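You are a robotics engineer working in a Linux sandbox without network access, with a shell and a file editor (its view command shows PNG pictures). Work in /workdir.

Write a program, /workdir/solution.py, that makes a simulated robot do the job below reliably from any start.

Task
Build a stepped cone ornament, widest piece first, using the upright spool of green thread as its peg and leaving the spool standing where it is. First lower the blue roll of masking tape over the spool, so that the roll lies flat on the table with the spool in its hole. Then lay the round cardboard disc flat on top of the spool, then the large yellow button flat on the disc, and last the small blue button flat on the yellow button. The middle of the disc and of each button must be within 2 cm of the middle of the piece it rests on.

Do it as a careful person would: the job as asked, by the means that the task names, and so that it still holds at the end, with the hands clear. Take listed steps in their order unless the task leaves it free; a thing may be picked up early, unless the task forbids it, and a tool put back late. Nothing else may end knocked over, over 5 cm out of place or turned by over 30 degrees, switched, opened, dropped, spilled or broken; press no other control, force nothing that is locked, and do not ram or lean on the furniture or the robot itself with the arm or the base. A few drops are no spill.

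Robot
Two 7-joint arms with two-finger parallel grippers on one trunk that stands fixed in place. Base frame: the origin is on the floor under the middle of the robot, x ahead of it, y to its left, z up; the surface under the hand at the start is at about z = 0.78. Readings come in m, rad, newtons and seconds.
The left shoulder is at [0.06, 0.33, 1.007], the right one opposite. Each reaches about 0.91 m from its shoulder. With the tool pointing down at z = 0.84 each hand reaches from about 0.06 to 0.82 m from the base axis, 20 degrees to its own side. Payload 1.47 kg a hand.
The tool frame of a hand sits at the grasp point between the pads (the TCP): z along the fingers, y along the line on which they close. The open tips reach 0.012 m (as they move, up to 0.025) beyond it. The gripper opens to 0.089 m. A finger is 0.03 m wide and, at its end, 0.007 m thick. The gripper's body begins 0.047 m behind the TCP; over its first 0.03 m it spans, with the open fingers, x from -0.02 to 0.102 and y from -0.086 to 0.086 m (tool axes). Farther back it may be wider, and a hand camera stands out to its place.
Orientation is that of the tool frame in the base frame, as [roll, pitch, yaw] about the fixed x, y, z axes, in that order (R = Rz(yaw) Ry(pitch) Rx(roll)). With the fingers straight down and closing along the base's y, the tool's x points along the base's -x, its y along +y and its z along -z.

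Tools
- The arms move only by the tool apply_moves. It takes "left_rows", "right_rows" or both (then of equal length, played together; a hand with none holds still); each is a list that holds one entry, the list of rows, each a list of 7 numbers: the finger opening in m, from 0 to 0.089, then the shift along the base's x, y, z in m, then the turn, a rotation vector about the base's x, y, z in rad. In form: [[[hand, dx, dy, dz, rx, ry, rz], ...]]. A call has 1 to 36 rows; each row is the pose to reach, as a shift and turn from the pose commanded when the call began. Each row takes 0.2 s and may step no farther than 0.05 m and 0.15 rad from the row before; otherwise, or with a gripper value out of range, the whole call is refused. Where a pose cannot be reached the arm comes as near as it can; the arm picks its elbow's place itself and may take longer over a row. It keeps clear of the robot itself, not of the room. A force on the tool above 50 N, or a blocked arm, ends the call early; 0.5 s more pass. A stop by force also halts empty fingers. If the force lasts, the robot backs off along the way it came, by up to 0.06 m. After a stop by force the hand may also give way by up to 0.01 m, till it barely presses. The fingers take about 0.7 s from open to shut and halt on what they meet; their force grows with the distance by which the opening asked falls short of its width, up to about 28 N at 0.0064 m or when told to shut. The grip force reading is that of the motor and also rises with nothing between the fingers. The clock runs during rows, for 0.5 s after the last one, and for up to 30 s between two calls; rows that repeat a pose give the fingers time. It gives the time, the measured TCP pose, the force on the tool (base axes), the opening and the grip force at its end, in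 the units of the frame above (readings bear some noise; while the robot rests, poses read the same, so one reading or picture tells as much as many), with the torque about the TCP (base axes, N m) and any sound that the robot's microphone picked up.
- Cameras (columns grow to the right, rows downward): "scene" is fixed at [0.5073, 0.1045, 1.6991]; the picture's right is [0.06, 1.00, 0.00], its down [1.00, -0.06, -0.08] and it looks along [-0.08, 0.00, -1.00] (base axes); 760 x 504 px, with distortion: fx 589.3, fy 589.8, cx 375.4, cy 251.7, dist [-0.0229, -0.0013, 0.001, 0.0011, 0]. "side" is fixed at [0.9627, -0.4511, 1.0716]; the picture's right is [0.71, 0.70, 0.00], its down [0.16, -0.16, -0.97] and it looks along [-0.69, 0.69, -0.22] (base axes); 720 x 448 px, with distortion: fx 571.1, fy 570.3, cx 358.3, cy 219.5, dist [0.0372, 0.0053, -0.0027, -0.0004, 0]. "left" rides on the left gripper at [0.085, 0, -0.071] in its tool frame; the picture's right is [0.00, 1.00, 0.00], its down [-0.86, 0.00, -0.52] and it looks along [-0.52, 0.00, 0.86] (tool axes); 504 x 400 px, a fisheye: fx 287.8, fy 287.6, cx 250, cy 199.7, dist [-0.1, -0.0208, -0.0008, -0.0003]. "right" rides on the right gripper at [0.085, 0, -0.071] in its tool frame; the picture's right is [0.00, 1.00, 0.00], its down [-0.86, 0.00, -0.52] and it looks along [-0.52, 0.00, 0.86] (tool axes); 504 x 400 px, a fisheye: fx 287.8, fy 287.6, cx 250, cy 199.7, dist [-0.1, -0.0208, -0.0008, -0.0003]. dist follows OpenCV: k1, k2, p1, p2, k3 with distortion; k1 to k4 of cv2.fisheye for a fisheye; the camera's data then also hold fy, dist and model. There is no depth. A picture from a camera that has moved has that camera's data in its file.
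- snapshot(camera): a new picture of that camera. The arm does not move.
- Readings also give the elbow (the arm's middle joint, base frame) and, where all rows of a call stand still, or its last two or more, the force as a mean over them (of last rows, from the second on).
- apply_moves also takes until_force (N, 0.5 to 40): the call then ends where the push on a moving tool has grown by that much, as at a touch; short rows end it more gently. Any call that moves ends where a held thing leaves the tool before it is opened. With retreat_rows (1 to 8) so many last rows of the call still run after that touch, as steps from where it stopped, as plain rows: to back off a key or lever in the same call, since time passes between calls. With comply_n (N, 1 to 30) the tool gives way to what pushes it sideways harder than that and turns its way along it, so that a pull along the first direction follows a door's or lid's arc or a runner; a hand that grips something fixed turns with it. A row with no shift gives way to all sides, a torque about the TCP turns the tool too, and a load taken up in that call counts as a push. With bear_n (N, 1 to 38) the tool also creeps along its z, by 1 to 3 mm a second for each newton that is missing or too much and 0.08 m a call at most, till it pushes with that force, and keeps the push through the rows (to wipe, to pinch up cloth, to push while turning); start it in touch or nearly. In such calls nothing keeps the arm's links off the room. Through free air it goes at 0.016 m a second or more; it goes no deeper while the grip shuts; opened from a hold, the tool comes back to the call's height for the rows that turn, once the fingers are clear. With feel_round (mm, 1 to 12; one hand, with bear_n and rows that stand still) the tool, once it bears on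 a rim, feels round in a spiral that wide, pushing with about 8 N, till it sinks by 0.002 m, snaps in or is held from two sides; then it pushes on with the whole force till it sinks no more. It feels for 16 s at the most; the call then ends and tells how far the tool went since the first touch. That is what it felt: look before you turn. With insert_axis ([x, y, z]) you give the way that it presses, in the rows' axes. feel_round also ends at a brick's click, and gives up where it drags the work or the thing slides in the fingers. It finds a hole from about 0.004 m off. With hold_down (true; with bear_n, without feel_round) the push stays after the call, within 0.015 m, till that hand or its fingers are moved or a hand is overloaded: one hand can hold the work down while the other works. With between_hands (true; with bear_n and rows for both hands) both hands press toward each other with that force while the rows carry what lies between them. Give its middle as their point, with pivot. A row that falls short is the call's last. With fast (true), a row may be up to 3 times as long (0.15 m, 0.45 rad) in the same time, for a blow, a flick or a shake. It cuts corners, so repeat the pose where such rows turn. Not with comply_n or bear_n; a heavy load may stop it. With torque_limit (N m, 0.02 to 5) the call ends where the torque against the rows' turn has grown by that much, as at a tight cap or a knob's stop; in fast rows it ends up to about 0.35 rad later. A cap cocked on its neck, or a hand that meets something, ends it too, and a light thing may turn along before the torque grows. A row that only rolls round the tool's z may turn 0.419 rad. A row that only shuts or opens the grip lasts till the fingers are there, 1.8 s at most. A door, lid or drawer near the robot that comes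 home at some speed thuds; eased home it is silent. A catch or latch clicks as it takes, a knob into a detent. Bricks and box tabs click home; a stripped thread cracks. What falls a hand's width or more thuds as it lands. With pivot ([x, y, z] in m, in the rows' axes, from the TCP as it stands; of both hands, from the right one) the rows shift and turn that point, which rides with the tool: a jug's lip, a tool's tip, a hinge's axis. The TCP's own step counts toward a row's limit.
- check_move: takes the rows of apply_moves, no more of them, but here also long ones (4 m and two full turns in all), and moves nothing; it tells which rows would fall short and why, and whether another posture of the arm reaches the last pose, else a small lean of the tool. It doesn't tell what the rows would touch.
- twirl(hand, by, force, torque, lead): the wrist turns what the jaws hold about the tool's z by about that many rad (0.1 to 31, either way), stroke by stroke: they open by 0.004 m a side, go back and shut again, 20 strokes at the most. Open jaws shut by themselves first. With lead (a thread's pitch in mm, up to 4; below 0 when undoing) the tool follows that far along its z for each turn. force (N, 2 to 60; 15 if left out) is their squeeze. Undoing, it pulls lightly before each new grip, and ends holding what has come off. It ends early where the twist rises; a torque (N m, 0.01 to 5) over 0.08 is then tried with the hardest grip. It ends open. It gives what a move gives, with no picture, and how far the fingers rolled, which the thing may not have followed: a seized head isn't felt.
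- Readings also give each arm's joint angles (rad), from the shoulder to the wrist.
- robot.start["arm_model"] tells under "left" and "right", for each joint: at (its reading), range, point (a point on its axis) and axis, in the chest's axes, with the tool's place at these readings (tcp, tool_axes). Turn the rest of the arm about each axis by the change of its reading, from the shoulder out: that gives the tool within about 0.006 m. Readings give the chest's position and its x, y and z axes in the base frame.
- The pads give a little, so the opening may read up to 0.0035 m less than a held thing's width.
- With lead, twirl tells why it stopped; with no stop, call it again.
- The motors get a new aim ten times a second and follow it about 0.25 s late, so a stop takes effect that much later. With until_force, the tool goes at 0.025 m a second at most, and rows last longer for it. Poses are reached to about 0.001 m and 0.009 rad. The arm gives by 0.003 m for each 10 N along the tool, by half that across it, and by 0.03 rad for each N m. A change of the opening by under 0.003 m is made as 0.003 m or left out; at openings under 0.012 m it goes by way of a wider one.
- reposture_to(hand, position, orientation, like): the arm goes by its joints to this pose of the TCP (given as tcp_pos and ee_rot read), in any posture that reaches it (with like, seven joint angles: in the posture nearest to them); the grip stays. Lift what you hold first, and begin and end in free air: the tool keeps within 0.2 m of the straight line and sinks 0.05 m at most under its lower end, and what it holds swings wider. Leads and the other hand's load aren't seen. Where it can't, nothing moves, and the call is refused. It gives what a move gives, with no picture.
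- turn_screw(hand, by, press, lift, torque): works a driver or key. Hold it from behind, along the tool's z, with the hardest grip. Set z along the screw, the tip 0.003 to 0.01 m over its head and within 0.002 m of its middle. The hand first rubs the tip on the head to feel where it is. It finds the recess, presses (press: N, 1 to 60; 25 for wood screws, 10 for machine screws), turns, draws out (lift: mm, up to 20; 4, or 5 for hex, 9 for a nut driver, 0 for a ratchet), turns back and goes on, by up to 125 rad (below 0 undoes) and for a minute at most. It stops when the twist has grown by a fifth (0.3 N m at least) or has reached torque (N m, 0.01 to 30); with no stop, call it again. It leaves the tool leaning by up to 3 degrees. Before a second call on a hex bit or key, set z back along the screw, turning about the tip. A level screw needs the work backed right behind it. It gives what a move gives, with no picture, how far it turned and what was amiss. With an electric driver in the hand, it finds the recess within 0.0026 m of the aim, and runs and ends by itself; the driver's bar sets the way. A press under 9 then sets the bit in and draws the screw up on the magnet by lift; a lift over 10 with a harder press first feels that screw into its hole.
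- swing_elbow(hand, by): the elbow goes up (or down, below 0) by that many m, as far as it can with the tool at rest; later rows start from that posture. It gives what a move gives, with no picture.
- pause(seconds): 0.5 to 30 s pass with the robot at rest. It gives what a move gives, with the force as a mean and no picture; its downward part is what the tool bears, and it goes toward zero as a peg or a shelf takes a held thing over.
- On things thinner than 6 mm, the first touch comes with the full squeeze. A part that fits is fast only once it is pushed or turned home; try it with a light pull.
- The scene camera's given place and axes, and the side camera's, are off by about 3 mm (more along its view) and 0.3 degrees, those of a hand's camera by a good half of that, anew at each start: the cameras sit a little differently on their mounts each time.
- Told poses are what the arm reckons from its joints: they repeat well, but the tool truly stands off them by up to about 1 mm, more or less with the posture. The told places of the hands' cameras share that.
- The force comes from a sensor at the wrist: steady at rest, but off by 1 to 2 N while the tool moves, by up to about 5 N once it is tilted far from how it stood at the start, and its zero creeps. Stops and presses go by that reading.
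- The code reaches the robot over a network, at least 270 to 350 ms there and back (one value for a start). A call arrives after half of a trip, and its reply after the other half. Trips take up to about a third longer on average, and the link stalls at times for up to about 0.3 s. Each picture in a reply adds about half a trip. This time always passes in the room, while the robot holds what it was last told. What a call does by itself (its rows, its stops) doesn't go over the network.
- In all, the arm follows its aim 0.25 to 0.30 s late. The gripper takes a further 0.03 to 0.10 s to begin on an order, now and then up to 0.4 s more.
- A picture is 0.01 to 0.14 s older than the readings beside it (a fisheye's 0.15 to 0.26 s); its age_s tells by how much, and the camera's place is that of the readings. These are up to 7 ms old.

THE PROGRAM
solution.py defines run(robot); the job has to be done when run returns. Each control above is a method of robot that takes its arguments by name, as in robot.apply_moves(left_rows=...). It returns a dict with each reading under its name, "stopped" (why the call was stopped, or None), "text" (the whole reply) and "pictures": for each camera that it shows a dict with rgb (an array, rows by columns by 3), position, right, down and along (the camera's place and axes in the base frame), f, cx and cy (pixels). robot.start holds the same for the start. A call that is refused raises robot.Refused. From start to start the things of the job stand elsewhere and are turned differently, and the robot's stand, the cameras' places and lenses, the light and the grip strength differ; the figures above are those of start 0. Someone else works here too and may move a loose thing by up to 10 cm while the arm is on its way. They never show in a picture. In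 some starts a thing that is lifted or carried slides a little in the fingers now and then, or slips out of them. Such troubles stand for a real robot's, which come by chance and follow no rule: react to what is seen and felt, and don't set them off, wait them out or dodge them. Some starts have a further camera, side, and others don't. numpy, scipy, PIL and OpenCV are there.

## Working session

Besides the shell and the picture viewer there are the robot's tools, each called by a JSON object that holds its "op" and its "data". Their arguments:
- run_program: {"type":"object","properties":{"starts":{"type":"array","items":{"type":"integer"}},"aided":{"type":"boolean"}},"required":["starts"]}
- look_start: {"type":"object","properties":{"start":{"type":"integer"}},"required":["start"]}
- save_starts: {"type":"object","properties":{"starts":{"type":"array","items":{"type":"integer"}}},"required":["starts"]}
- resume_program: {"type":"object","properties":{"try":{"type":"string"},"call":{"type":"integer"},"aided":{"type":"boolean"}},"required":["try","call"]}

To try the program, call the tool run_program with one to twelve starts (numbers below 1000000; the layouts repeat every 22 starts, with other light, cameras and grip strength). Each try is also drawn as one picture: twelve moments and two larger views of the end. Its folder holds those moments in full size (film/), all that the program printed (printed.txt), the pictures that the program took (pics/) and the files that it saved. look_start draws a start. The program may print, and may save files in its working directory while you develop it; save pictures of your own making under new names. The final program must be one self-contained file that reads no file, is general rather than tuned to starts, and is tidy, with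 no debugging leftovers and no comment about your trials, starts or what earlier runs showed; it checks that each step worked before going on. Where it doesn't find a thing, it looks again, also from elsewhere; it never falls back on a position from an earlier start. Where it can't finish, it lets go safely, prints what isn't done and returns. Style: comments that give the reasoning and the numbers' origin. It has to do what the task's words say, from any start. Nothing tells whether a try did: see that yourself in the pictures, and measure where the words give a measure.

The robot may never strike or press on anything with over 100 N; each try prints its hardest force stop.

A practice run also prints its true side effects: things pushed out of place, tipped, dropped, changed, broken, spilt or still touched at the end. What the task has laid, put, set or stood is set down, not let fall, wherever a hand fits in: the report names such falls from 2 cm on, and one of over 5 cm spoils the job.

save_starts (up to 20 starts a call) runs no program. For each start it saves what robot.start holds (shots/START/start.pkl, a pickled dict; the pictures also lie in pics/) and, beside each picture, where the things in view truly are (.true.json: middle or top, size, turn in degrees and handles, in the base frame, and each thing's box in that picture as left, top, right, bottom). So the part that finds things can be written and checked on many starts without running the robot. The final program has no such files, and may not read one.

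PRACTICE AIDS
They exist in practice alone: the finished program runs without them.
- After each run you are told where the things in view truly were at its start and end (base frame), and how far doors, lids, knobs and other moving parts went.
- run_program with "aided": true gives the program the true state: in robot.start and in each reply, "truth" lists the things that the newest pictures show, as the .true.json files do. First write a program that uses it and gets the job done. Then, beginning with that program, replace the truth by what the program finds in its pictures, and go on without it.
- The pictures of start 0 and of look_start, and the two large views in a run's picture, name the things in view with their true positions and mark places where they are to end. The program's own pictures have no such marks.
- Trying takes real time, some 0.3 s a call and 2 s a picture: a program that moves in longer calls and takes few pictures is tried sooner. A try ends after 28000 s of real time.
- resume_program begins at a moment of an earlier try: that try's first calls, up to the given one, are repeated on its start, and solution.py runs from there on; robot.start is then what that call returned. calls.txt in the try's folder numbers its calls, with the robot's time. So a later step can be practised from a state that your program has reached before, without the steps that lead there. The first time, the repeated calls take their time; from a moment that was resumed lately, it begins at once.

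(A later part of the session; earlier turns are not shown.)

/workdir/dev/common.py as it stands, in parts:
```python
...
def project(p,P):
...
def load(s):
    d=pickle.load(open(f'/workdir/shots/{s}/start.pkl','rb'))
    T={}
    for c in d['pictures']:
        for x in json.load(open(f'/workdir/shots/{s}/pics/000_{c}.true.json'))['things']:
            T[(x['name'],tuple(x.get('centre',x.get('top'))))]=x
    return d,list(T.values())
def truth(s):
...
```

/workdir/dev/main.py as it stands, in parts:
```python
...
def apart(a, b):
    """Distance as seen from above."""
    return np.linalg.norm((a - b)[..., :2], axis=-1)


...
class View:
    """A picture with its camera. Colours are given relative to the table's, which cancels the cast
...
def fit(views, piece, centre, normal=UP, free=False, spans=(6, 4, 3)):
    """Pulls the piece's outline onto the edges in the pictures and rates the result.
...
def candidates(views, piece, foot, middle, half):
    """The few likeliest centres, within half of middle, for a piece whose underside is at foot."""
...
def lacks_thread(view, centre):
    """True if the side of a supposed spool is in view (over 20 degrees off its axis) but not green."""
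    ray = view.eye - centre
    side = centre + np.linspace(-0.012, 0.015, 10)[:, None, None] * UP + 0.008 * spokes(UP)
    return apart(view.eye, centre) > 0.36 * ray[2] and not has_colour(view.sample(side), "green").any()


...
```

```bash
cd /workdir && sed -n 420,900p dev/main.py; cat dev/mk.sh dev/shim.py; cat /tmp/t.py; cat dev/common.py
```

```text
        if self.read("grip_width") > WIDE - 0.001:
            edges = [(x, 0.046, 0.0, -1.0) for x in (-0.008, -0.002, 0.004)]
            edges += [(x, 0.0637 - 0.75 * x, 0.6, 0.8) for x in (0.003, 0.0055, 0.008)]
            edges = np.vstack([edges, np.multiply(edges, (1, -1, 1, -1))])
            axes = Rotation.from_euler("xyz", self.read("ee_rot"))
            points = self.read("tcp_pos") + axes.apply(np.insert(edges[:, :2], 2, tip_reach(WIDE), 1))
            outward = axes.apply(np.insert(edges[:, 2:], 2, 0, 1))
            steps = np.linspace(-0.005, 0.005, 101)
            line = view.sample(points[:, None] + steps[:, None] * outward[:, None]).sum(2)
            rise = line[:, 10:] - line[:, :-10]
            gap = steps[5 + rise.argmax(1)]
            pull = leverage(view, points, outward, axes.apply(UP))
            error = np.linalg.lstsq(pull, -gap, rcond=None)[0]
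            if abs(gap + pull @ error).max() < 0.0006:  # else the background has confused an edge
                self.mount_errors.append(axes.inv().apply(error))
        if self.mount_errors:
            view.eye = view.eye + self.axes.apply(np.median(self.mount_errors, 0))


# ---------------------------------------------------------------------------------------- gripping

# The fingers' openings before the grip, on the piece, and as ordered. The roll is too wide for the
# hand and is taken by its wall. The others are pinched across: they are stiff enough for that, and
# an order 8 mm under the width gives the full squeeze and shows plainly when the piece is gone.
Jaws = namedtuple("Jaws", "before width order")
JAWS = {ROLL: Jaws(0.034, 0.020, 0.0), DISC: Jaws(0.070, 0.060, 0.052),
        YELLOW: Jaws(0.032, 0.022, 0.014), BLUE: Jaws(0.032, 0.022, 0.014)}
# ahead, left, up: where the TCP is from the middle of the piece's underside, along the hand's yaw.
Grip = namedtuple("Grip", "arm lean ahead left up")
Plan = namedtuple("Plan", "cost grip shift pick place")


def grips(arm, piece):
    """The ways to hold the piece, each with its cost and the piece's shift along the pads."""
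    width = JAWS[piece].width
    for lean in np.radians(np.arange(0, 22, 3)):
        if piece is ROLL:
            # The tips go to 6 mm over the table, leaving 19 mm of wall between the pads. The flat pads
            # bear at radius 35 and 56 mm; 1 mm more keeps the inner finger farther from the spool.
            for left in (0.0465, -0.0465):
                yield 3 * lean, 0.0, Grip(arm, lean, -PAD * np.sin(lean), left, 0.006 + tip_drop(width, lean))
            continue
        # A 4 mm rim is only caught with the tips brushing the surface, and a leaning pad gets that low
        # only near its rear corner. Other shifts let the pads keep off a neighbour.
        usual = min(0.010, 0.06 * lean)
        for shift in (usual, usual - 0.003, usual + 0.002) if lean else (0.0, 0.006, -0.006, 0.011, -0.011):
            ahead = shift * np.cos(lean) - (tip_reach(width) - 0.002) * np.sin(lean)
            yield (3 * lean + 20 * abs(shift - usual), shift,
                   Grip(arm, lean, ahead, 0.0, tip_drop(width, lean) - 0.0002))


def grip_pose(grip, spot, yaw):
    """The hand's pose when the middle of the held piece's underside is at spot."""
    offset = grip.ahead * heading(yaw) + grip.left * heading(yaw + np.pi / 2) + grip.up * UP
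    return Pose(spot + offset, yaw, grip.lean)


def footprint(piece, pose):
    """Points of the patches that the two fingers sweep; a finger with its backing is 14 mm thick."""
    jaws = JAWS[piece]
    across = np.linspace(jaws.width / 2, jaws.before / 2 + 0.014, 3)
    along = np.linspace(-PAD, PAD, 3) + tip_reach(jaws.width) * np.sin(pose.lean)
    points = (along[:, None, None] * heading(pose.yaw)
              + np.r_[across, -across][:, None] * heading(pose.yaw + np.pi / 2))
    return pose.pos + points.reshape(-1, 3)


# ----------------------------------------------------------------------------------------- the job

class Job:
    def __init__(self, robot):
        self.robot = robot
        self.arms = [Arm(robot, "left"), Arm(robot, "right")]
        self.table_colours = {}
        for camera, picture in robot.start["pictures"].items():
            view = View(picture)
            self.table_colours[camera] = view.table_colour
            for arm in self.arms:
                if arm.side == camera:
                    arm.calibrate(view)
        self.at = {}  # the record: a Sighting for each piece
        self.misses = {piece: [] for piece in BASE}  # plans that failed since the piece was last held
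        self.room = None
        self.moves_left = 30  # four do the job; taking it all apart and rebuilding takes about ten

    # What the record says

    def is_sure(self, piece):
        return piece in self.at and self.at[piece].quality > 0

    def doubt(self, piece):
        self.at[piece] = self.at[piece]._replace(quality=0.0)

    def foot(self, piece):
        return self.at[piece].centre[2] - piece.height / 2

    def top(self, piece):
        return self.at[piece].centre[2] + piece.height / 2

    def seat(self, piece):
        """Where the middle of the piece's underside belongs."""
        return at_height(self.at[BASE[piece]].centre, TABLE_Z if piece is ROLL else self.top(BASE[piece]))

    def is_placed(self, piece):
        """The task allows 20 mm, but the stack stands on a spool of radius 14 mm: allow half of that."""
        if not (self.is_sure(piece) and self.is_sure(BASE[piece]) and is_level(self.at[piece])):
            return False
        seat = self.seat(piece)
        return (abs(self.foot(piece) - seat[2]) < 0.003
                and apart(self.at[piece].centre, seat) < (0.012 if piece is ROLL else 0.007))

    def not_done(self):
        """The pieces from the first one on that is not in its place."""
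        pieces = list(BASE)
        while pieces and self.is_placed(pieces[0]):
            pieces.pop(0)
        return pieces

    def lying_over(self, piece):
        """The pieces that are above this one and overlap it, the highest first."""
        centre = self.at[piece].centre
        over = [other for other in self.at
                if other not in (piece, SPOOL) and self.foot(other) > centre[2]
                and apart(self.at[other].centre, centre) < other.radius + piece.radius - 0.002]
        return sorted(over, key=self.top, reverse=True)

    def gaps(self, piece, points, z):
        """The room between the points and each other piece that stands higher than z."""
        gaps = {}
        for other, seen in self.at.items():
            if other is not piece and self.top(other) > z + 0.002:
                distance = apart(points, seen.centre)
                gap = distance - other.radius
                gaps[other] = np.maximum(gap, ROLL_HOLE - distance) if other is ROLL else gap
        return gaps

    def room_at(self, points):
        """The distance to the nearest thing that is no part of the job, or to the table's edge."""
        corner, cell, room = self.room
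        index = np.clip(np.round((points - corner)[..., :2] / cell).astype(int), 0, np.subtract(room.shape, 1))
        return room[index[..., 0], index[..., 1]]

    # Looking

    def picture(self, camera):
        return View(self.robot.snapshot(camera=camera)["pictures"][camera], self.table_colours[camera])

    def hand_picture(self, arm):
        view = self.picture(arm.side)
        arm.calibrate(view)
        return view

    def use(self, arm):
        for other in self.arms:
            if other is not arm:
                other.park()

    def arm_for(self, point):
        """The arm that best reaches both the point and the spool, else the one nearer the point."""
        spool = self.at[SPOOL].centre if SPOOL in self.at else point
        arm = min(self.arms, key=lambda a: max(apart(a.shoulder, point), apart(a.shoulder, spool)))
        if apart(arm.shoulder, point) < 0.78:  # its reach with the greatest lean
            return arm
        return min(self.arms, key=lambda a: apart(a.shoulder, point))

    def look_over(self, point, turn=0.0, z=LOOK_Z):
        arm = self.arm_for(point)
        self.use(arm)
        pose = Pose(at_height(point, z), arm.azimuth(point) + turn, 0.0)
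        while not (arm.reaches(pose) or turn or pose.lean > 0.25):
            pose = pose._replace(lean=pose.lean + 0.05)
        arm.travel(arm.drawn_in(pose))
        return self.hand_picture(arm)

    def sight(self, view, piece, middle, half):
        """The best level sighting: on the table, or on one of the pieces that come before it."""
        found = level_sightings(view, piece, TABLE_Z, middle, half)
        for base in PIECES[:PIECES.index(piece)]:
            if piece is not ROLL and base in self.at and apart(self.at[base].centre, middle) < np.max(half):
                centre = self.at[base].centre
                found += [seen for seen in level_sightings(view, piece, self.top(base), centre, base.radius)
                          if apart(seen.centre, centre) < base.radius]
        best = best_of(found)
        # One picture can't tell heights 4 mm apart; but a piece that is over another rests on it.
        alike = [seen for seen in found
                 if np.linalg.norm(seen.centre - best.centre) < 0.01 and seen.quality > 0.8 * best.quality]
        return max(alike, key=lambda seen: (round(seen.centre[2], 4), seen.quality), default=NOTHING)

    def recheck(self, view, piece):
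        """Measures the piece anew where the record has it; None if it is not there."""
        known = self.at[piece]
        if is_level(known):
            seen = best_of(level_sightings(view, piece, self.foot(piece), known.centre, 0.008))
        else:
            seen = fit([view], piece, known.centre, known.normal)
        return seen if seen.quality > PARTLY and apart(seen.centre, known.centre) < 0.008 else None

    def note(self, view, middle):
        """Updates the record from a close view, far enough round middle to cover a shift of 10 cm."""
        unseen = []
        for piece in PIECES:
            seen = self.sight(view, piece, middle, 0.13)
            if seen.quality > CLEAR:
                self.at[piece] = seen
            elif piece in self.at and apart(self.at[piece].centre, middle) < 0.06:
                unseen.append(piece)
        for piece in unseen:
            hidden = any(other.radius >= piece.radius for other in self.lying_over(piece))
            if not hidden and not self.recheck(view, piece):
                self.doubt(piece)

    def survey(self):
        """First guesses for the pieces, and a map of the free table, from the fixed overhead camera."""
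        self.use(None)
        view = self.picture("scene")
        cell = 0.004
        points = grid(AREA_MIDDLE, np.add(AREA_HALF, 0.06), TABLE_Z, cell)
        taken = ~has_colour(view.sample(points), "white")
        for piece in PIECES:
            seen = best_of(level_sightings(view, piece, TABLE_Z, AREA_MIDDLE, AREA_HALF))
            if seen.quality > CLEAR:
                self.at[piece] = seen._replace(quality=0.0)
                # The record follows the pieces, so they are left off the map; tall ones look wider.
                taken &= apart(points, seen.centre) > piece.radius + 0.006 + piece.height / 2
        taken = cv2.morphologyEx(taken.astype(np.uint8), cv2.MORPH_OPEN, np.ones((2, 2)))  # drop specks
        self.room = points[0, 0], cell, cell * cv2.distanceTransform(1 - taken, cv2.DIST_L2, 5)

    def wide_views(self):
        """Ever more pictures of the whole area: the fixed cameras, then the hands from high up."""
        self.use(None)
        for camera in ("scene", "side"):
            if camera in self.table_colours:
                yield self.picture(camera)
        for x, y in ((0.6, 0.2), (0.35, 0.2), (0.6, -0.2), (0.35, -0.2)):
            yield self.look_over(np.array([x, y, TABLE_Z]), z=TABLE_Z + 0.25)

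    def guesses(self, piece):
        if piece in self.at:
            yield self.at[piece].centre
        for view in self.wide_views():
            seen = self.sight(view, piece, AREA_MIDDLE, AREA_HALF)
            if seen.quality > PARTLY:
                yield seen.centre

    def examine(self, piece, guess):
        """Looks closely, from up to three sides, until the piece is seen clearly."""
        # After two misses the piece may not be lying as level as a single view suggests.
        thorough = len(self.misses.get(piece, ())) >= 2
        views = []
        for turn in (0.0, 1.0, -1.0):
            views.append(self.look_over(guess, turn))
            if piece in self.at:
                self.doubt(piece)
            self.note(views[-1], guess)
            if self.is_sure(piece) and not thorough:
                return True
        if piece is not SPOOL:
            seen = leaning_sighting(views, piece, guess)
            if seen.quality > PARTLY and not (is_level(seen) and self.is_sure(piece)):
                self.at[piece] = seen
        return self.is_sure(piece)

    def find(self, piece):
        """Finds the piece anew with a hand's camera: where it was last, or failing that, anywhere."""
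        tried = []
        for guess in self.guesses(piece):
            if all(apart(guess, other) > 0.03 for other in tried):
                if self.examine(piece, guess):
                    return True
                tried.append(guess)
        self.at.pop(piece, None)
        return False

    # Planning

    def best_pose(self, piece, grip, spot, yaws=None, avoid=()):
        """(cost, pose) for holding the piece at spot with the fingers as clear as can be, or None."""
        azimuth, options = grip.arm.azimuth(spot), []
        for yaw in azimuth + np.radians(np.arange(-90, 91, 15)) if yaws is None else yaws:
            pose = grip_pose(grip, spot, yaw)
            if grip.arm.reaches(raised(pose, CARRY_Z - spot[2])):
                points = footprint(piece, pose)
                # 12 mm from the pieces is ample. The map is up to 12 mm off, so it gets 25 mm.
                cost = sum(100 * max(0, 0.012 - gap.min()) for gap in self.gaps(piece, points, spot[2]).values())
                cost += 30 * max(0, 0.025 - self.room_at(points).min()) + 0.15 * abs(yaw - azimuth)
                options.append((cost + 0.15 * sum(abs(yaw - other) < 0.4 for other in avoid), pose))
        return min(options, key=lambda option: option[0], default=None)

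    def plan(self, piece, goal):
        """The best arm and grip that serve both where the piece is and at goal; None if there is none."""
        seen, misses, plans = self.at[piece], self.misses[piece], []
        for arm in self.arms:
            source, yaws = at_height(seen.centre, self.foot(piece)), None
            if not is_level(seen):  # close along its one level diameter, a little under the middle
                source[2] = max(TABLE_Z, source[2] - 0.003)
                turn = np.arctan2(seen.normal[1], seen.normal[0]) - arm.azimuth(source)
                yaws = [arm.azimuth(source) + (turn + np.pi / 2) % np.pi - np.pi / 2]
< truncated lines 298-302 >
...iss.shift == shift for miss in misses)
                    cost += 0.1 * (arm is not self.arm_for(source))
                    # The roll had best trail the hand, for it is to reach the spool hand first.
                    cost += 0.1 * (grip.left * (source - goal) @ heading(place[1].yaw + np.pi / 2) > 0)
                    plans.append(Plan(cost, grip, shift, pick[1], place[1]))
        return min(plans, key=lambda plan: plan.cost, default=None)

    def hindrance(self, piece, plan):
        """A piece that has to go before this one can be taken: one on top, or under the fingers."""
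        over = self.lying_over(piece)
        if over:
            return over[0]
        gaps = self.gaps(piece, footprint(piece, plan.pick), plan.pick.pos[2] - plan.grip.up)
        near = sorted((other for other in gaps if other is not SPOOL and gaps[other].min() < 0.012),
                      key=lambda other: gaps[other].min())
        return near[0] if near and min(gap.min() for gap in gaps.values()) < 0 else None

    def free_spot(self, piece, arm):
        """A bare place near the piece, off the stack, that this arm and the spool's arm both reach."""
        points = grid(AREA_MIDDLE, (0.22, 0.4), TABLE_Z, 0.01).reshape(-1, 3)
        spool = self.at[SPOOL].centre
        room = np.min([self.room_at(points), apart(points, spool) - ROLL.radius,
                       *self.gaps(piece, points, TABLE_Z).values()], 0)
        cost = apart(points, self.at[piece].centre) + 20 * np.maximum(0, piece.radius + 0.045 - room)
        for reacher in (arm, self.arm_for(spool)):  # an upright hand gets 0.70 from its shoulder
            cost += 50 * np.maximum(0, apart(points, reacher.shoulder) - 0.68)
        return points[cost.argmin()]

    # Handling

    def pick(self, piece, plan):
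        """Grips the piece. False if it is no longer there or the fingers did not get it."""
        arm, pose, jaws, known = plan.grip.arm, plan.pick, JAWS[piece], self.at[piece]
        self.use(arm)
        arm.travel(raised(pose, CARRY_Z + plan.grip.up - pose.pos[2]), opening=jaws.before)
        hover = raised(pose, piece.height + 0.012 + piece.radius * np.linalg.norm(known.normal[:2]))
        if hover.pos[2] < arm.pose.pos[2] and arm.move(hover, step=0.005, until_force=4):
            return False
        seen = self.recheck(self.hand_picture(arm), piece)
        if not seen:
            return False
        self.at[piece] = seen
        pose = pose._replace(pos=pose.pos + at_height(seen.centre - known.centre, 0))
        arm.move(pose._replace(pos=at_height(pose.pos, arm.pose.pos[2])))
        if piece is ROLL:
            if arm.move(pose, step=0.004, until_force=4):
                return False
        else:
            # Feel for the surface. The tips advance as they close, so they meet it under the grip pose.
            touch = raised(pose, tip_drop(jaws.before, pose.lean) - tip_drop(jaws.width, pose.lean))
            arm.move(raised(touch, 0.006), step=0.005, until_force=4)
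            touched = arm.move(raised(touch, -0.003), step=0.001, until_force=2)
            higher = arm.pose.pos[2] - touch.pos[2] if touched else 0.0005  # no touch: the piece overhangs
            if higher > 0.003:  # the tips stand on a piece
                return False
            arm.move(raised(pose, higher))
        arm.move(arm.pose, opening=jaws.order)
        if abs(arm.read("grip_width") - jaws.width) > 0.004:
            return False
        arm.held_width = arm.read("grip_width")
        return True

    def lower(self, piece, grip, pose, hang):
        """Lowers the piece from just above pose. True if it came to rest on something about there."""
        arm = grip.arm
        near = raised(pose, 0.008 + hang)
        if arm.pose.pos[2] > near.pos[2] + 0.001:
            arm.move(near, step=0.005, until_force=3)
        # 2 N is just above the sensor's error in motion; more presses a sagging or tilted piece level.
        force = 5 if piece is ROLL or hang > 0.003 else 2
        touched = arm.move(raised(pose, -0.004), step=0.001, until_force=force)
        return touched and arm.pose.pos[2] < pose.pos[2] + 0.012 + hang

    def lay_on_stack(self, piece, plan):
        """Stops beside the stack to check the base, then sets the piece on it. False if that fails."""
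        grip, base, goal = plan.grip, BASE[piece], self.seat(piece)
        arm, yaw = grip.arm, plan.place.yaw
        # From 60 degrees off the near side, neither the fingers nor the piece hide the base. The roll
        # comes hand first, since it may sag on its far side.
        side = -np.sign(grip.left) or np.copysign(1, (arm.pose.pos - goal) @ heading(yaw + np.pi / 2))
        beside = goal + (ROLL.radius + min(piece.radius, DISC.radius) + 0.01) * heading(yaw + side * 2 * np.pi / 3)
        self.carry(grip, arm.drawn_in(grip_pose(grip, at_height(beside, CARRY_Z), yaw)))
        seen = self.recheck(self.hand_picture(arm), base)
        if seen:
            self.at[base] = seen
            pose = grip_pose(grip, self.seat(piece), yaw)
            arm.move(raised(pose, CARRY_Z - TABLE_Z if piece is ROLL else 0.008), step=0.025)
            if self.lower(piece, grip, pose, 0.0):
                return True
        self.doubt(base)
        return False

    def carry(self, grip, pose):
        """Lifts the piece straight up, gently at first, to the height of pose and takes it there."""
        arm = grip.arm
        rise = pose.pos[2] - arm.pose.pos[2]
        up = arm.drawn_in(raised(arm.pose, rise))
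        arm.move(*[raised(arm.pose, by) for by in (0.004, 0.012) if by < rise], up, up, pose, step=0.03)

    def lay_on_table(self, piece, grip, spot, hang):
        option = self.best_pose(piece, grip, spot)
        if option is None:
            return False
        self.carry(grip, grip.arm.drawn_in(raised(option[1], CARRY_Z - TABLE_Z + hang)))
        return self.lower(piece, grip, option[1], hang)

    def transfer(self, piece, plan, spot=None):
        """Takes the piece to its place in the stack, or to spot on the table. True if it was set down.

        If the stack turns out not to be as recorded, the piece goes to a free spot instead.
        """
        self.moves_left -= 1
        if self.moves_left < 0:
            raise GiveUp(f"the {piece.name} would not stay in the hand or in its place")
        grip, arm, done = plan.grip, plan.grip.arm, False
        hang = piece.radius * np.linalg.norm(self.at[piece].normal[:2])  # of a tilted piece's low edge
        self.misses[piece].append(plan)
        try:
            if self.pick(piece, plan):
                self.misses[piece].clear()
                done = self.lay_on_table(piece, grip, spot, hang) if spot is not None else self.lay_on_stack(piece, plan)
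                done = done or self.lay_on_table(piece, grip, self.free_spot(piece, arm), hang)
        except Slipped:
            print(f"The {piece.name} slipped out of the fingers.")
        except Blocked:
            print(f"The {arm.side} arm was held up.")
        if self.misses[piece]:
            self.doubt(piece)
        else:  # wherever it has got to, it is to be looked for under the hand
            under = arm.pose.pos - grip_pose(grip, np.zeros(3), arm.pose.yaw).pos
            self.at[piece] = Sighting(0.0, at_height(under, (under[2] if done else TABLE_Z) + piece.height / 2), UP)
        if done:
            arm.release()
        else:
            arm.let_go_safely()
        return done

    def put_aside(self, piece, waiting=()):
        """Lays the piece level on a free spot, first doing the same with whatever hinders that."""
        while True:
            if not self.find(piece):
                raise GiveUp(f"the {piece.name} can't be found")
            spot = self.free_spot(piece, self.arm_for(self.at[piece].centre))
            plan = self.plan(piece, spot)
            if plan is None:
                raise GiveUp(f"the {piece.name} is out of reach")
            other = self.hindrance(piece, plan)
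            if other and other not in waiting:
                self.put_aside(other, (*waiting, piece))
            elif self.transfer(piece, plan, spot):
                self.find(piece)
                return

    def advance(self, piece):
        """Does the next thing toward getting the piece into its place."""
        seat = self.seat(piece)
        for other in PIECES[PIECES.index(piece) + 1:]:
            if (other in self.at and self.top(other) > seat[2] + 0.001
                    and apart(self.at[other].centre, seat) < piece.radius + other.radius + 0.01):
                return self.put_aside(other)
        plan = self.plan(piece, seat) if is_level(self.at[piece]) else None
        if plan is None or self.hindrance(piece, plan):
            return self.put_aside(piece)  # from there it lies level and free, for the spool's arm
        self.transfer(piece, plan)

    def build(self):
        self.survey()
        opened = False
        for _ in range(100):
            if not self.is_sure(SPOOL) and not self.find(SPOOL):
                raise GiveUp("the spool can't be found standing upright")
            if not self.not_done():
                return
            piece = self.not_done()[0]
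            if self.find(piece):
                if self.is_sure(SPOOL) and self.not_done()[:1] == [piece]:
                    self.advance(piece)
            elif piece in (YELLOW, BLUE) and not opened:
                opened = True  # the one place that no camera sees is inside the roll, under the disc
                self.put_aside(ROLL)
#!/bin/bash
cd /workdir; cat dev/main.py dev/shim.py "$@" > solution.py; python3 -c "import ast;ast.parse(open('solution.py').read())"


# ===== development shim (logging only; not part of the final program) =====
import time as _time, json as _json
_LOG = open("trace.txt", "w")
_N = [0]
def _say(*a): print(*a, file=_LOG, flush=True)
def _f(x): return "[" + " ".join(f"{v:.4f}" for v in x) + "]"
def _s(s): return "none" if s is None else f"q{s.quality:.2f} {_f(s.centre)} t{np.degrees(np.arccos(min(1, s.normal[2]))):.0f}"
_play = Arm.play
def _p(self, path, until_force):
    try:
        return _play(self, path, until_force)
    finally:
        _N[0] += 1; r = self.reply
        _say(f"    #{_N[0]} {r['time']:.1f} {self.side} n{len(path)} -> {_f(path[-1].pos)} y{path[-1].yaw:.2f} l{path[-1].lean:.2f} o{self.opening:.3f} | {_f(self.read('tcp_pos'))} w{self.read('grip_width')} F{self.read('contact_force')}", (r["stopped"] or "")[:75], "OUT" if "out of reach" in r["text"] else "", r.get("sound", ""))
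Arm.play = _p
_TRUTH = [None]
def _pic(self, camera):
    r = self.robot.snapshot(camera=camera); _N[0] += 1; _say(f"    #{_N[0]} picture {camera}")
    if "truth" in r:
        _TRUTH[0] = r["truth"]
        _say("      truth", "; ".join(f"{x['name'][:6]} {_f(x['centre'])} t{x['tilt']}" for x in r["truth"] if x["name"] in ("masking tape", "cardboard disc", "thread spool", "button") and "centre" in x and x["centre"][1] > -0.258))
    return View(r["pictures"][camera], self.table_colours[camera])
Job.picture = _pic
def _wrap(name, show):
    f = getattr(Job, name)
    def g(self, *a, **k):
        t = _time.process_time(); r = f(self, *a, **k); _say(" ", name, show(self, a, r), f"({_time.process_time() - t:.2f}s)"); return r
    setattr(Job, name, g)
_rec = lambda self: "; ".join(f"{p.name[:4]} {_s(s)}" for p, s in self.at.items())
_wrap("note", lambda self, a, r: _rec(self))
_wrap("survey", lambda self, a, r: _rec(self))
_wrap("recheck", lambda self, a, r: a[1].name + " " + _s(r))
_wrap("examine", lambda self, a, r: f"{a[0].name} {r} {_s(self.at.get(a[0]))} cal {[len(x.mount_errors) for x in self.arms]}")
_wrap("plan", lambda self, a, r: a[0].name + (" none" if r is None else f" cost {r.cost:.2f} {r.grip.arm.side} lean {r.grip.lean:.2f} shift {r.shift:.3f} left {r.grip.left} turns {r.pick.yaw - r.grip.arm.azimuth(r.pick.pos):.2f} {r.place.yaw - r.grip.arm.azimuth(r.place.pos):.2f}"))
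_wrap("hindrance", lambda self, a, r: r and r.name)
_wrap("free_spot", lambda self, a, r: _f(r))
_wrap("pick", lambda self, a, r: f"{a[0].name} {r}")
_wrap("lower", lambda self, a, r: f"{a[0].name} {r} rest {a[1].arm.pose.pos[2] - a[2].pos[2]:.4f}")
_wrap("transfer", lambda self, a, r: f"{a[0].name} {r} {'aside' if len(a) > 2 else ''}")
import sys,time; sys.path.insert(0,'/workdir/dev')
from common import *; import main as M
class Rb:
    def __init__(s,d): s.start=d
    def snapshot(s,camera): return s.start
ims=[]
for s in range(40):
    d,_=load(s); T=truth(s); j=M.Job(Rb(d)); j.use=lambda a:None; t=time.time(); j.survey(); t1=time.time()
    names=dict(zip(M.PIECES,('spool','roll','disc','yellow','blue')))
    e={n:(round(float(M.apart(j.at[p].centre,T[n]))*1000) if p in j.at else None) for p,n in names.items()}
    pl=[]
    for p in M.BASE:
        if p in j.at:
            t2=time.time(); r=j.plan(p,M.at_height(T['spool'],0.78 if p is M.ROLL else 0.825)); pl.append(None if r is None else (r.grip.arm.side[0],round(np.degrees(r.grip.lean)),round(float(r.cost),2)))
    print(s,list(e.values()),[len(a.mount_errors) for a in j.arms],round(t1-t,2),round(time.time()-t2,2),pl)
    if s<12: ims.append(np.clip(j.room[2]*4000,0,255).astype(np.uint8))
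cv2.imwrite('/tmp/a.png',np.vstack([np.hstack(ims[i:i+4]) for i in(0,4,8)]))
import json,pickle,cv2,numpy as np
def project(p,P):
    P=np.asarray(P,float); d=P-np.asarray(p['position'])
    x,y,z=d@np.asarray(p['right']),d@np.asarray(p['down']),d@np.asarray(p['along'])
    k=p['dist']
    if p['model']=='fisheye':
        r=np.hypot(x,y)+1e-12; t=np.arctan2(r,z); t2=t*t
        s=t*(1+t2*(k[0]+t2*(k[1]+t2*(k[2]+t2*k[3]))))/r; a,b=x*s,y*s
    else:
        x,y=x/z,y/z; r2=x*x+y*y; s=1+r2*(k[0]+r2*(k[1]+r2*k[4]))
        a=x*s+2*k[2]*x*y+k[3]*(r2+2*x*x); b=y*s+k[2]*(r2+2*y*y)+2*k[3]*x*y
    return np.stack([p['cx']+p['f']*a,p['cy']+p['fy']*b],-1)
def load(s):
    d=pickle.load(open(f'/workdir/shots/{s}/start.pkl','rb'))
    T={}
    for c in d['pictures']:
        for x in json.load(open(f'/workdir/shots/{s}/pics/000_{c}.true.json'))['things']:
            T[(x['name'],tuple(x.get('centre',x.get('top'))))]=x
    return d,list(T.values())
def truth(s):
    d,T=load(s%22); out={}; B=[]
    tab=[x for x in T if 'table' in x['name']][0]['top']
    for x in T:
        n={'masking tape':'roll','cardboard disc':'disc','thread spool':'spool'}.get(x['name'])
        if n: out[n]=np.array(x['centre'])
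        if x['name']=='button' and not (abs(x['centre'][0]-tab[0]+0.103)<0.02 and x['centre'][1]-tab[1]<-0.255):
            u=project(d['pictures']['scene'],x['centre']).round().astype(int); c=d['pictures']['scene']['rgb'][u[1]-3:u[1]+4,u[0]-3:u[0]+4].reshape(-1,3).mean(0)
            B.append((c[2]/c[0],x['centre']))
    B.sort(); assert len(B)==2; out['yellow']=np.array(B[0][1]); out['blue']=np.array(B[1][1])
    out['table']=np.array(tab)
    return out
```

```bash
cd /workdir && sed -n 708,728p dev/main.py; echo ......; sed -n 893,925p dev/main.py; python3 - <<'E'
import sys; sys.path.insert(0,'dev')
from common import *
for s in range(22):
    d,T=load(s); t=[x for x in T if 'table' in x['name']][0]; tr=truth(s)
    print(s,t, {k:np.round(v[:2],3).tolist() for k,v in tr.items() if k!='table'})
E
```

```text
    def plan(self, piece, goal):
        """The best arm and grip that serve both where the piece is and at goal; None if there is none."""
        seen, misses, plans = self.at[piece], self.misses[piece], []
        for arm in self.arms:
            source, yaws = at_height(seen.centre, self.foot(piece)), None
            if not is_level(seen):  # close along its one level diameter, a little under the middle
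                source[2] = max(TABLE_Z, source[2] - 0.003)
                turn = np.arctan2(seen.normal[1], seen.normal[0]) - arm.azimuth(source)
                yaws = [arm.azimuth(source) + (turn + np.pi / 2) % np.pi - np.pi / 2]
            for cost, shift, grip in grips(arm, piece):
                pick = self.best_pose(piece, grip, source, yaws, [miss.pick.yaw for miss in misses])
                place = pick and self.best_pose(piece, grip, goal)
                if place:
                    cost += pick[0] + place[0] + 0.1 * sum(miss.shift == shift for miss in misses)
                    cost += 0.1 * (arm is not self.arm_for(source))
                    # The roll had best trail the hand, for it is to reach the spool hand first.
                    cost += 0.1 * (grip.left * (source - goal) @ heading(place[1].yaw + np.pi / 2) > 0)
                    plans.append(Plan(cost, grip, shift, pick[1], place[1]))
        return min(plans, key=lambda plan: plan.cost, default=None)

    def hindrance(self, piece, plan):
......
                return
            piece = self.not_done()[0]
            if self.find(piece):
                if self.is_sure(SPOOL) and self.not_done()[:1] == [piece]:
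                    self.advance(piece)
            elif piece in (YELLOW, BLUE) and not opened:
                opened = True  # the one place that no camera sees is inside the roll, under the disc
                self.put_aside(ROLL)
                if SPOOL in self.at:
                    self.examine(piece, self.at[SPOOL].centre)
            else:
                raise GiveUp(f"the {piece.name} can't be found")
        raise GiveUp("the stack doesn't stay as it is built")


def run(robot):
    job = Job(robot)
    try:
        job.build()
        print("The ornament is built.")
    except (GiveUp, Blocked, robot.Refused) as trouble:
        print(f"Stopped, as {str(trouble) or 'an arm is held up'}.",
              "Not in place:", ", ".join(piece.name for piece in job.not_done()))
    for arm in job.arms:
        try:
            arm.let_go_safely()
            arm.park()
        except (Blocked, robot.Refused):
            print(f"The {arm.side} arm could not be parked.")
0 {'name': 'marble table', 'top': [0.785, 0.0, 0.78], 'size': [1.56, 0.77], 'yaw': -90.0} {'roll': [0.491, 0.235], 'disc': [0.618, -0.011], 'spool': [0.637, 0.121], 'yellow': [0.515, -0.016], 'blue': [0.456, 0.027]}
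1 {'name': 'marble table', 'top': [0.785, 0.0, 0.78], 'size': [1.56, 0.77], 'yaw': -90.0} {'roll': [0.433, 0.328], 'disc': [0.451, -0.145], 'spool': [0.76, 0.175], 'yellow': [0.592, -0.172], 'blue': [0.47, 0.012]}
2 {'name': 'marble table', 'top': [0.785, -0.05, 0.78], 'size': [1.56, 0.77], 'yaw': -90.0} {'roll': [0.535, 0.201], 'disc': [0.568, -0.156], 'spool': [0.675, 0.065], 'yellow': [0.652, -0.151], 'blue': [0.462, -0.064]}
3 {'name': 'marble table', 'top': [0.735, 0.0, 0.78], 'size': [1.56, 0.77], 'yaw': -90.0} {'roll': [0.391, 0.291], 'disc': [0.375, -0.078], 'spool': [0.608, 0.075], 'yellow': [0.446, 0.041], 'blue': [0.479, 0.072]}
4 {'name': 'marble table', 'top': [0.785, 0.0, 0.78], 'size': [1.56, 0.77], 'yaw': -90.0} {'roll': [0.493, 0.233], 'disc': [0.449, -0.106], 'spool': [0.546, 0.07], 'yellow': [0.505, -0.224], 'blue': [0.582, -0.021]}
5 {'name': 'marble table', 'top': [0.635, -0.15, 0.78], 'size': [1.56, 0.77], 'yaw': -90.0} {'roll': [0.297, 0.158], 'disc': [0.273, -0.165], 'spool': [0.588, -0.129], 'yellow': [0.383, -0.145], 'blue': [0.404, -0.066]}
6 {'name': 'marble table', 'top': [0.785, -0.1, 0.78], 'size': [1.56, 0.77], 'yaw': -90.0} {'roll': [0.543, 0.223], 'disc': [0.459, -0.231], 'spool': [0.672, -0.141], 'yellow': [0.613, -0.248], 'blue': [0.527, -0.041]}
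7 {'name': 'marble table', 'top': [0.785, 0.0, 0.78], 'size': [1.56, 0.77], 'yaw': -90.0} {'roll': [0.449, 0.134], 'disc': [0.563, -0.118], 'spool': [0.648, 0.073], 'yellow': [0.568, -0.029], 'blue': [0.478, 0.006]}
8 {'name': 'marble table', 'top': [0.735, -0.05, 0.78], 'size': [1.56, 0.77], 'yaw': -90.0} {'roll': [0.499, 0.19], 'disc': [0.451, -0.162], 'spool': [0.545, 0.034], 'yellow': [0.501, -0.218], 'blue': [0.506, -0.05]}
9 {'name': 'marble table', 'top': [0.785, 0.0, 0.78], 'size': [1.56, 0.77], 'yaw': -90.0} {'roll': [0.494, 0.127], 'disc': [0.497, -0.104], 'spool': [0.651, -0.034], 'yellow': [0.564, -0.203], 'blue': [0.544, 0.034]}
10 {'name': 'marble table', 'top': [0.785, 0.05, 0.78], 'size': [1.56, 0.77], 'yaw': -90.0} {'roll': [0.596, 0.021], 'disc': [0.469, -0.005], 'spool': [0.593, 0.136], 'yellow': [0.413, 0.003], 'blue': [0.426, 0.079]}
11 {'name': 'marble table', 'top': [0.785, 0.0, 0.78], 'size': [1.56, 0.77], 'yaw': -90.0} {'roll': [0.543, 0.215], 'disc': [0.473, -0.135], 'spool': [0.632, 0.068], 'yellow': [0.631, -0.166], 'blue': [0.441, 0.039]}
12 {'name': 'marble table', 'top': [0.735, 0.0, 0.78], 'size': [1.56, 0.77], 'yaw': -90.0} {'roll': [0.63, 0.148], 'disc': [0.473, -0.089], 'spool': [0.608, -0.052], 'yellow': [0.498, 0.005], 'blue': [0.478, 0.041]}
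13 {'name': 'marble table', 'top': [0.785, 0.05, 0.78], 'size': [1.56, 0.77], 'yaw': -90.0} {'roll': [0.518, 0.195], 'disc': [0.562, -0.014], 'spool': [0.699, 0.077], 'yellow': [0.533, -0.081], 'blue': [0.45, 0.052]}
14 {'name': 'marble table', 'top': [0.735, 0.05, 0.78], 'size': [1.56, 0.77], 'yaw': -90.0} {'roll': [0.51, 0.111], 'disc': [0.387, 0.008], 'spool': [0.692, 0.089], 'yellow': [0.557, -0.026], 'blue': [0.571, 0.247]}
15 {'name': 'marble table', 'top': [0.785, 0.0, 0.78], 'size': [1.56, 0.77], 'yaw': -90.0} {'roll': [0.549, 0.311], 'disc': [0.552, -0.116], 'spool': [0.718, 0.082], 'yellow': [0.582, -0.211], 'blue': [0.51, 0.004]}
16 {'name': 'marble table', 'top': [0.785, 0.0, 0.78], 'size': [1.56, 0.77], 'yaw': -90.0} {'roll': [0.491, 0.269], 'disc': [0.493, -0.112], 'spool': [0.746, 0.086], 'yellow': [0.576, -0.07], 'blue': [0.477, 0.023]}
17 {'name': 'marble table', 'top': [0.735, 0.0, 0.78], 'size': [1.56, 0.77], 'yaw': -90.0} {'roll': [0.64, 0.105], 'disc': [0.436, -0.122], 'spool': [0.55, 0.026], 'yellow': [0.56, -0.139], 'blue': [0.346, 0.07]}
18 {'name': 'marble table', 'top': [0.785, -0.1, 0.78], 'size': [1.56, 0.77], 'yaw': -90.0} {'roll': [0.517, 0.211], 'disc': [0.574, -0.122], 'spool': [0.457, -0.149], 'yellow': [0.599, -0.193], 'blue': [0.576, -0.021]}
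19 {'name': 'marble table', 'top': [0.585, -0.1, 0.78], 'size': [1.56, 0.77], 'yaw': -90.0} {'roll': [0.286, 0.119], 'disc': [0.355, -0.131], 'spool': [0.652, -0.054], 'yellow': [0.326, -0.074], 'blue': [0.443, -0.021]}
20 {'name': 'marble table', 'top': [0.735, 0.05, 0.78], 'size': [1.56, 0.77], 'yaw': -90.0} {'roll': [0.514, 0.238], 'disc': [0.522, -0.05], 'spool': [0.663, 0.017], 'yellow': [0.487, 0.016], 'blue': [0.486, 0.105]}
21 {'name': 'marble table', 'top': [0.735, 0.05, 0.78], 'size': [1.56, 0.77], 'yaw': -90.0} {'roll': [0.728, 0.193], 'disc': [0.406, -0.102], 'spool': [0.585, 0.057], 'yellow': [0.453, -0.013], 'blue': [0.4, 0.028]}
```

```bash
cd /workdir && python3 - <<'E'
import sys; sys.path.insert(0,'dev')
from common import *
ims=[cv2.resize(load(s)[0]['pictures']['scene']['rgb'][:,:,::-1],(507,336)) for s in [0,1,2,3,4,5,6,7,8,19,28,34]]
cv2.imwrite('/tmp/a.png',np.vstack([np.hstack(ims[i:i+3]) for i in (0,3,6,9)]))
E
```

```text
(no output)
```

View /tmp/a.png

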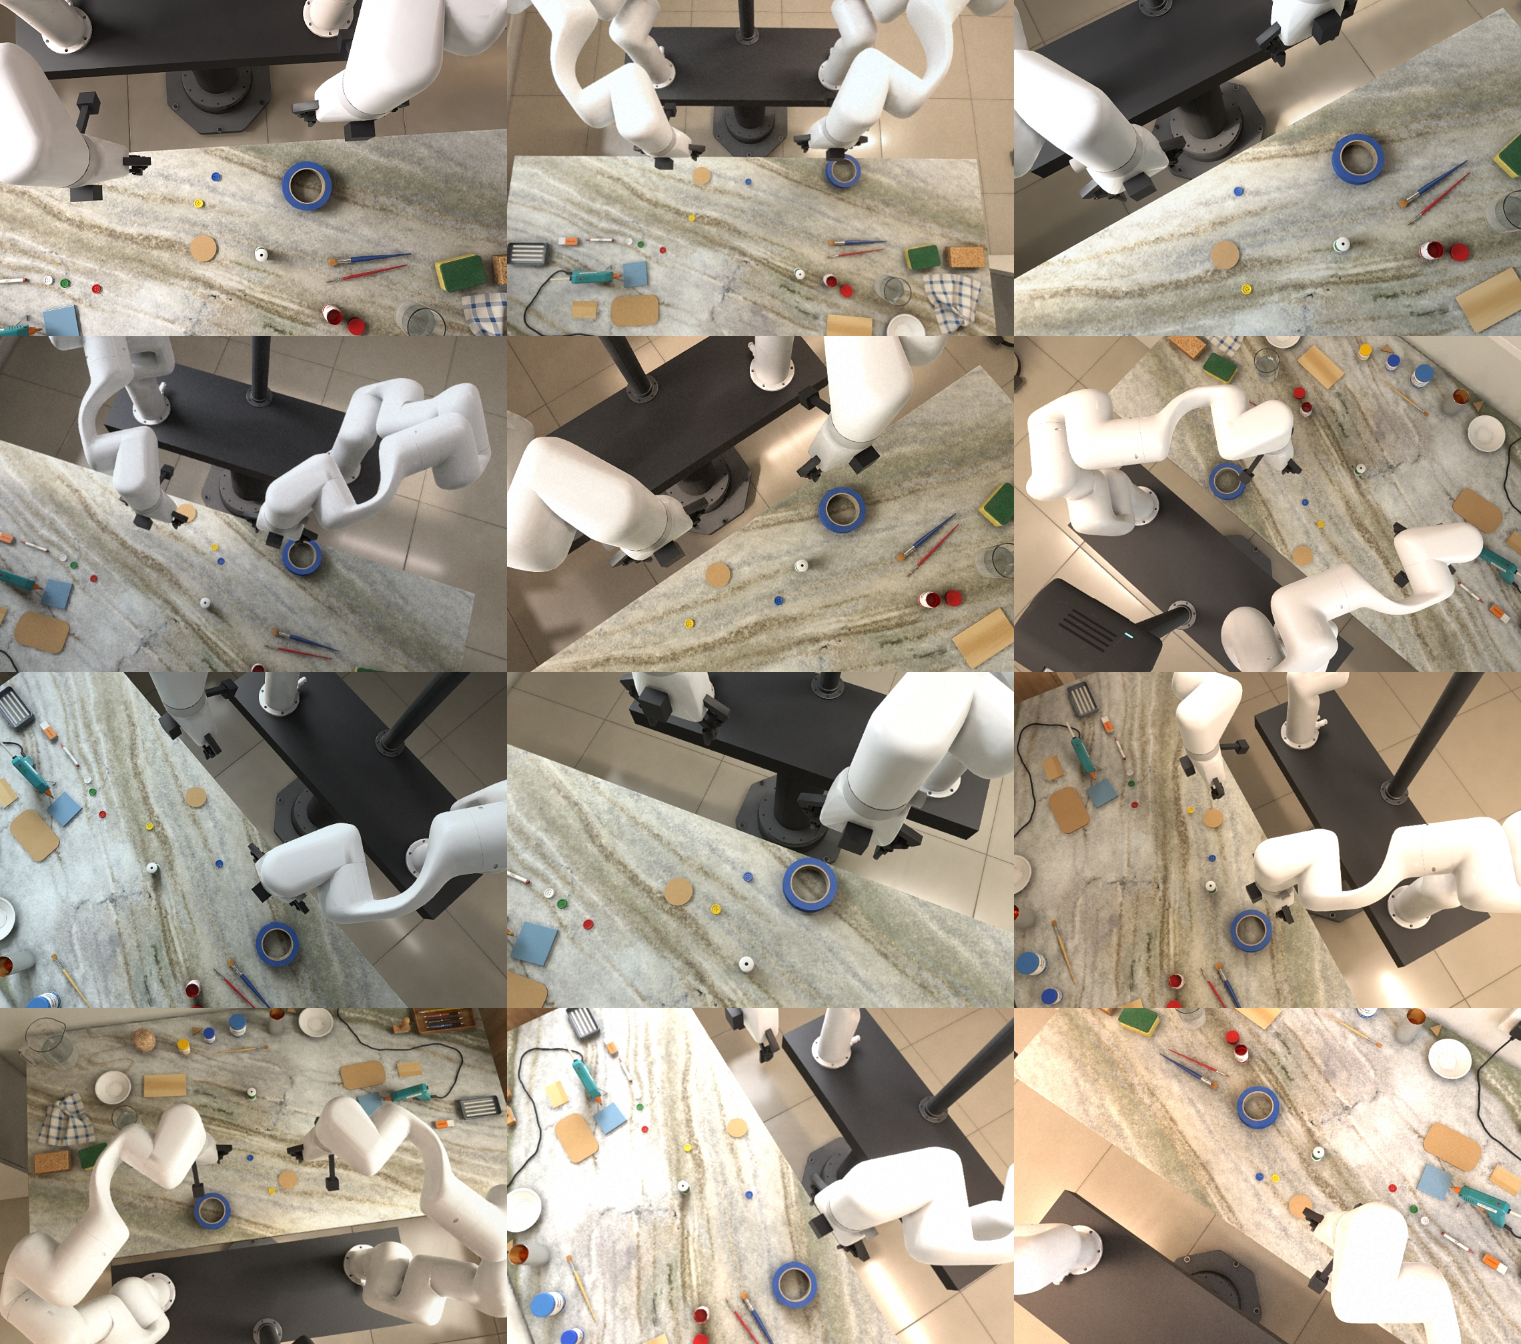

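```bash
cd /workdir && python3 - <<'E'
import sys; sys.path.insert(0,'dev')
from common import *; import main as M
ims=[]
for s in (19,28,6,0):
    d,_=load(s); T=truth(s); v=M.View(d['pictures']['scene']); print(s,v.table_colour,T['spool'])
    for c in M.candidates([v],M.SPOOL,0.78,M.AREA_MIDDLE,M.AREA_HALF):
        print('  ',np.round(c,3),round(float(M.apart(c,T['spool'])),3),M.lacks_thread(v,c),round(M.fit([v],M.SPOOL,c,spans=(3,)).quality,2))
    u=project(d['pictures']['scene'],T['spool']).round().astype(int)
    ims.append(cv2.resize(d['pictures']['scene']['rgb'][u[1]-25:u[1]+25,u[0]-25:u[0]+25,::-1],(350,350),interpolation=cv2.INTER_NEAREST))
cv2.imwrite('/tmp/a.png',np.hstack(ims))
E
```

```text
19 [174.97443 161.1383  139.88672] [ 0.652 -0.054  0.801]
   [0.585 0.523 0.802] 0.581 True 0.0
   [0.587 0.489 0.802] 0.547 True 0.0
   [0.704 0.524 0.802] 0.58 True 0.0
   [0.671 0.517 0.802] 0.571 True 0.08
   [0.621 0.528 0.802] 0.583 True 0.0
   [0.618 0.494 0.802] 0.549 True 0.0
28 [237.51141 225.05608 204.01643] [ 0.672 -0.141  0.801]
   [ 0.678 -0.14   0.802] 0.006 False 0.67
   [ 0.671 -0.495  0.802] 0.354 True 0.07
   [0.229 0.225 0.802] 0.575 True 0.03
   [ 0.731 -0.079  0.802] 0.086 False 0.27
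6 [165.10797 167.89255 157.61157] [ 0.672 -0.141  0.801]
   [ 0.666 -0.146  0.802] 0.008 False 0.95
   [ 0.653 -0.504  0.802] 0.363 True 0.17
   [ 0.736 -0.503  0.802] 0.368 True 0.42
   [ 0.715 -0.089  0.802] 0.067 False 0.35
   [ 0.249 -0.029  0.802] 0.438 False 0.25
   [ 0.759 -0.145  0.802] 0.087 False 0.07
0 [205.16626 193.67056 176.84149] [0.637 0.121 0.801]
   [0.632 0.12  0.802] 0.005 False 0.9
   [ 0.739 -0.401  0.802] 0.532 True 0.12
   [ 0.253 -0.017  0.802] 0.408 False 0.25
   [0.291 0.143 0.802] 0.347 False 0.0
   [0.715 0.012 0.802] 0.134 False 0.23
   [ 0.219 -0.027  0.802] 0.443 False 0.23
```

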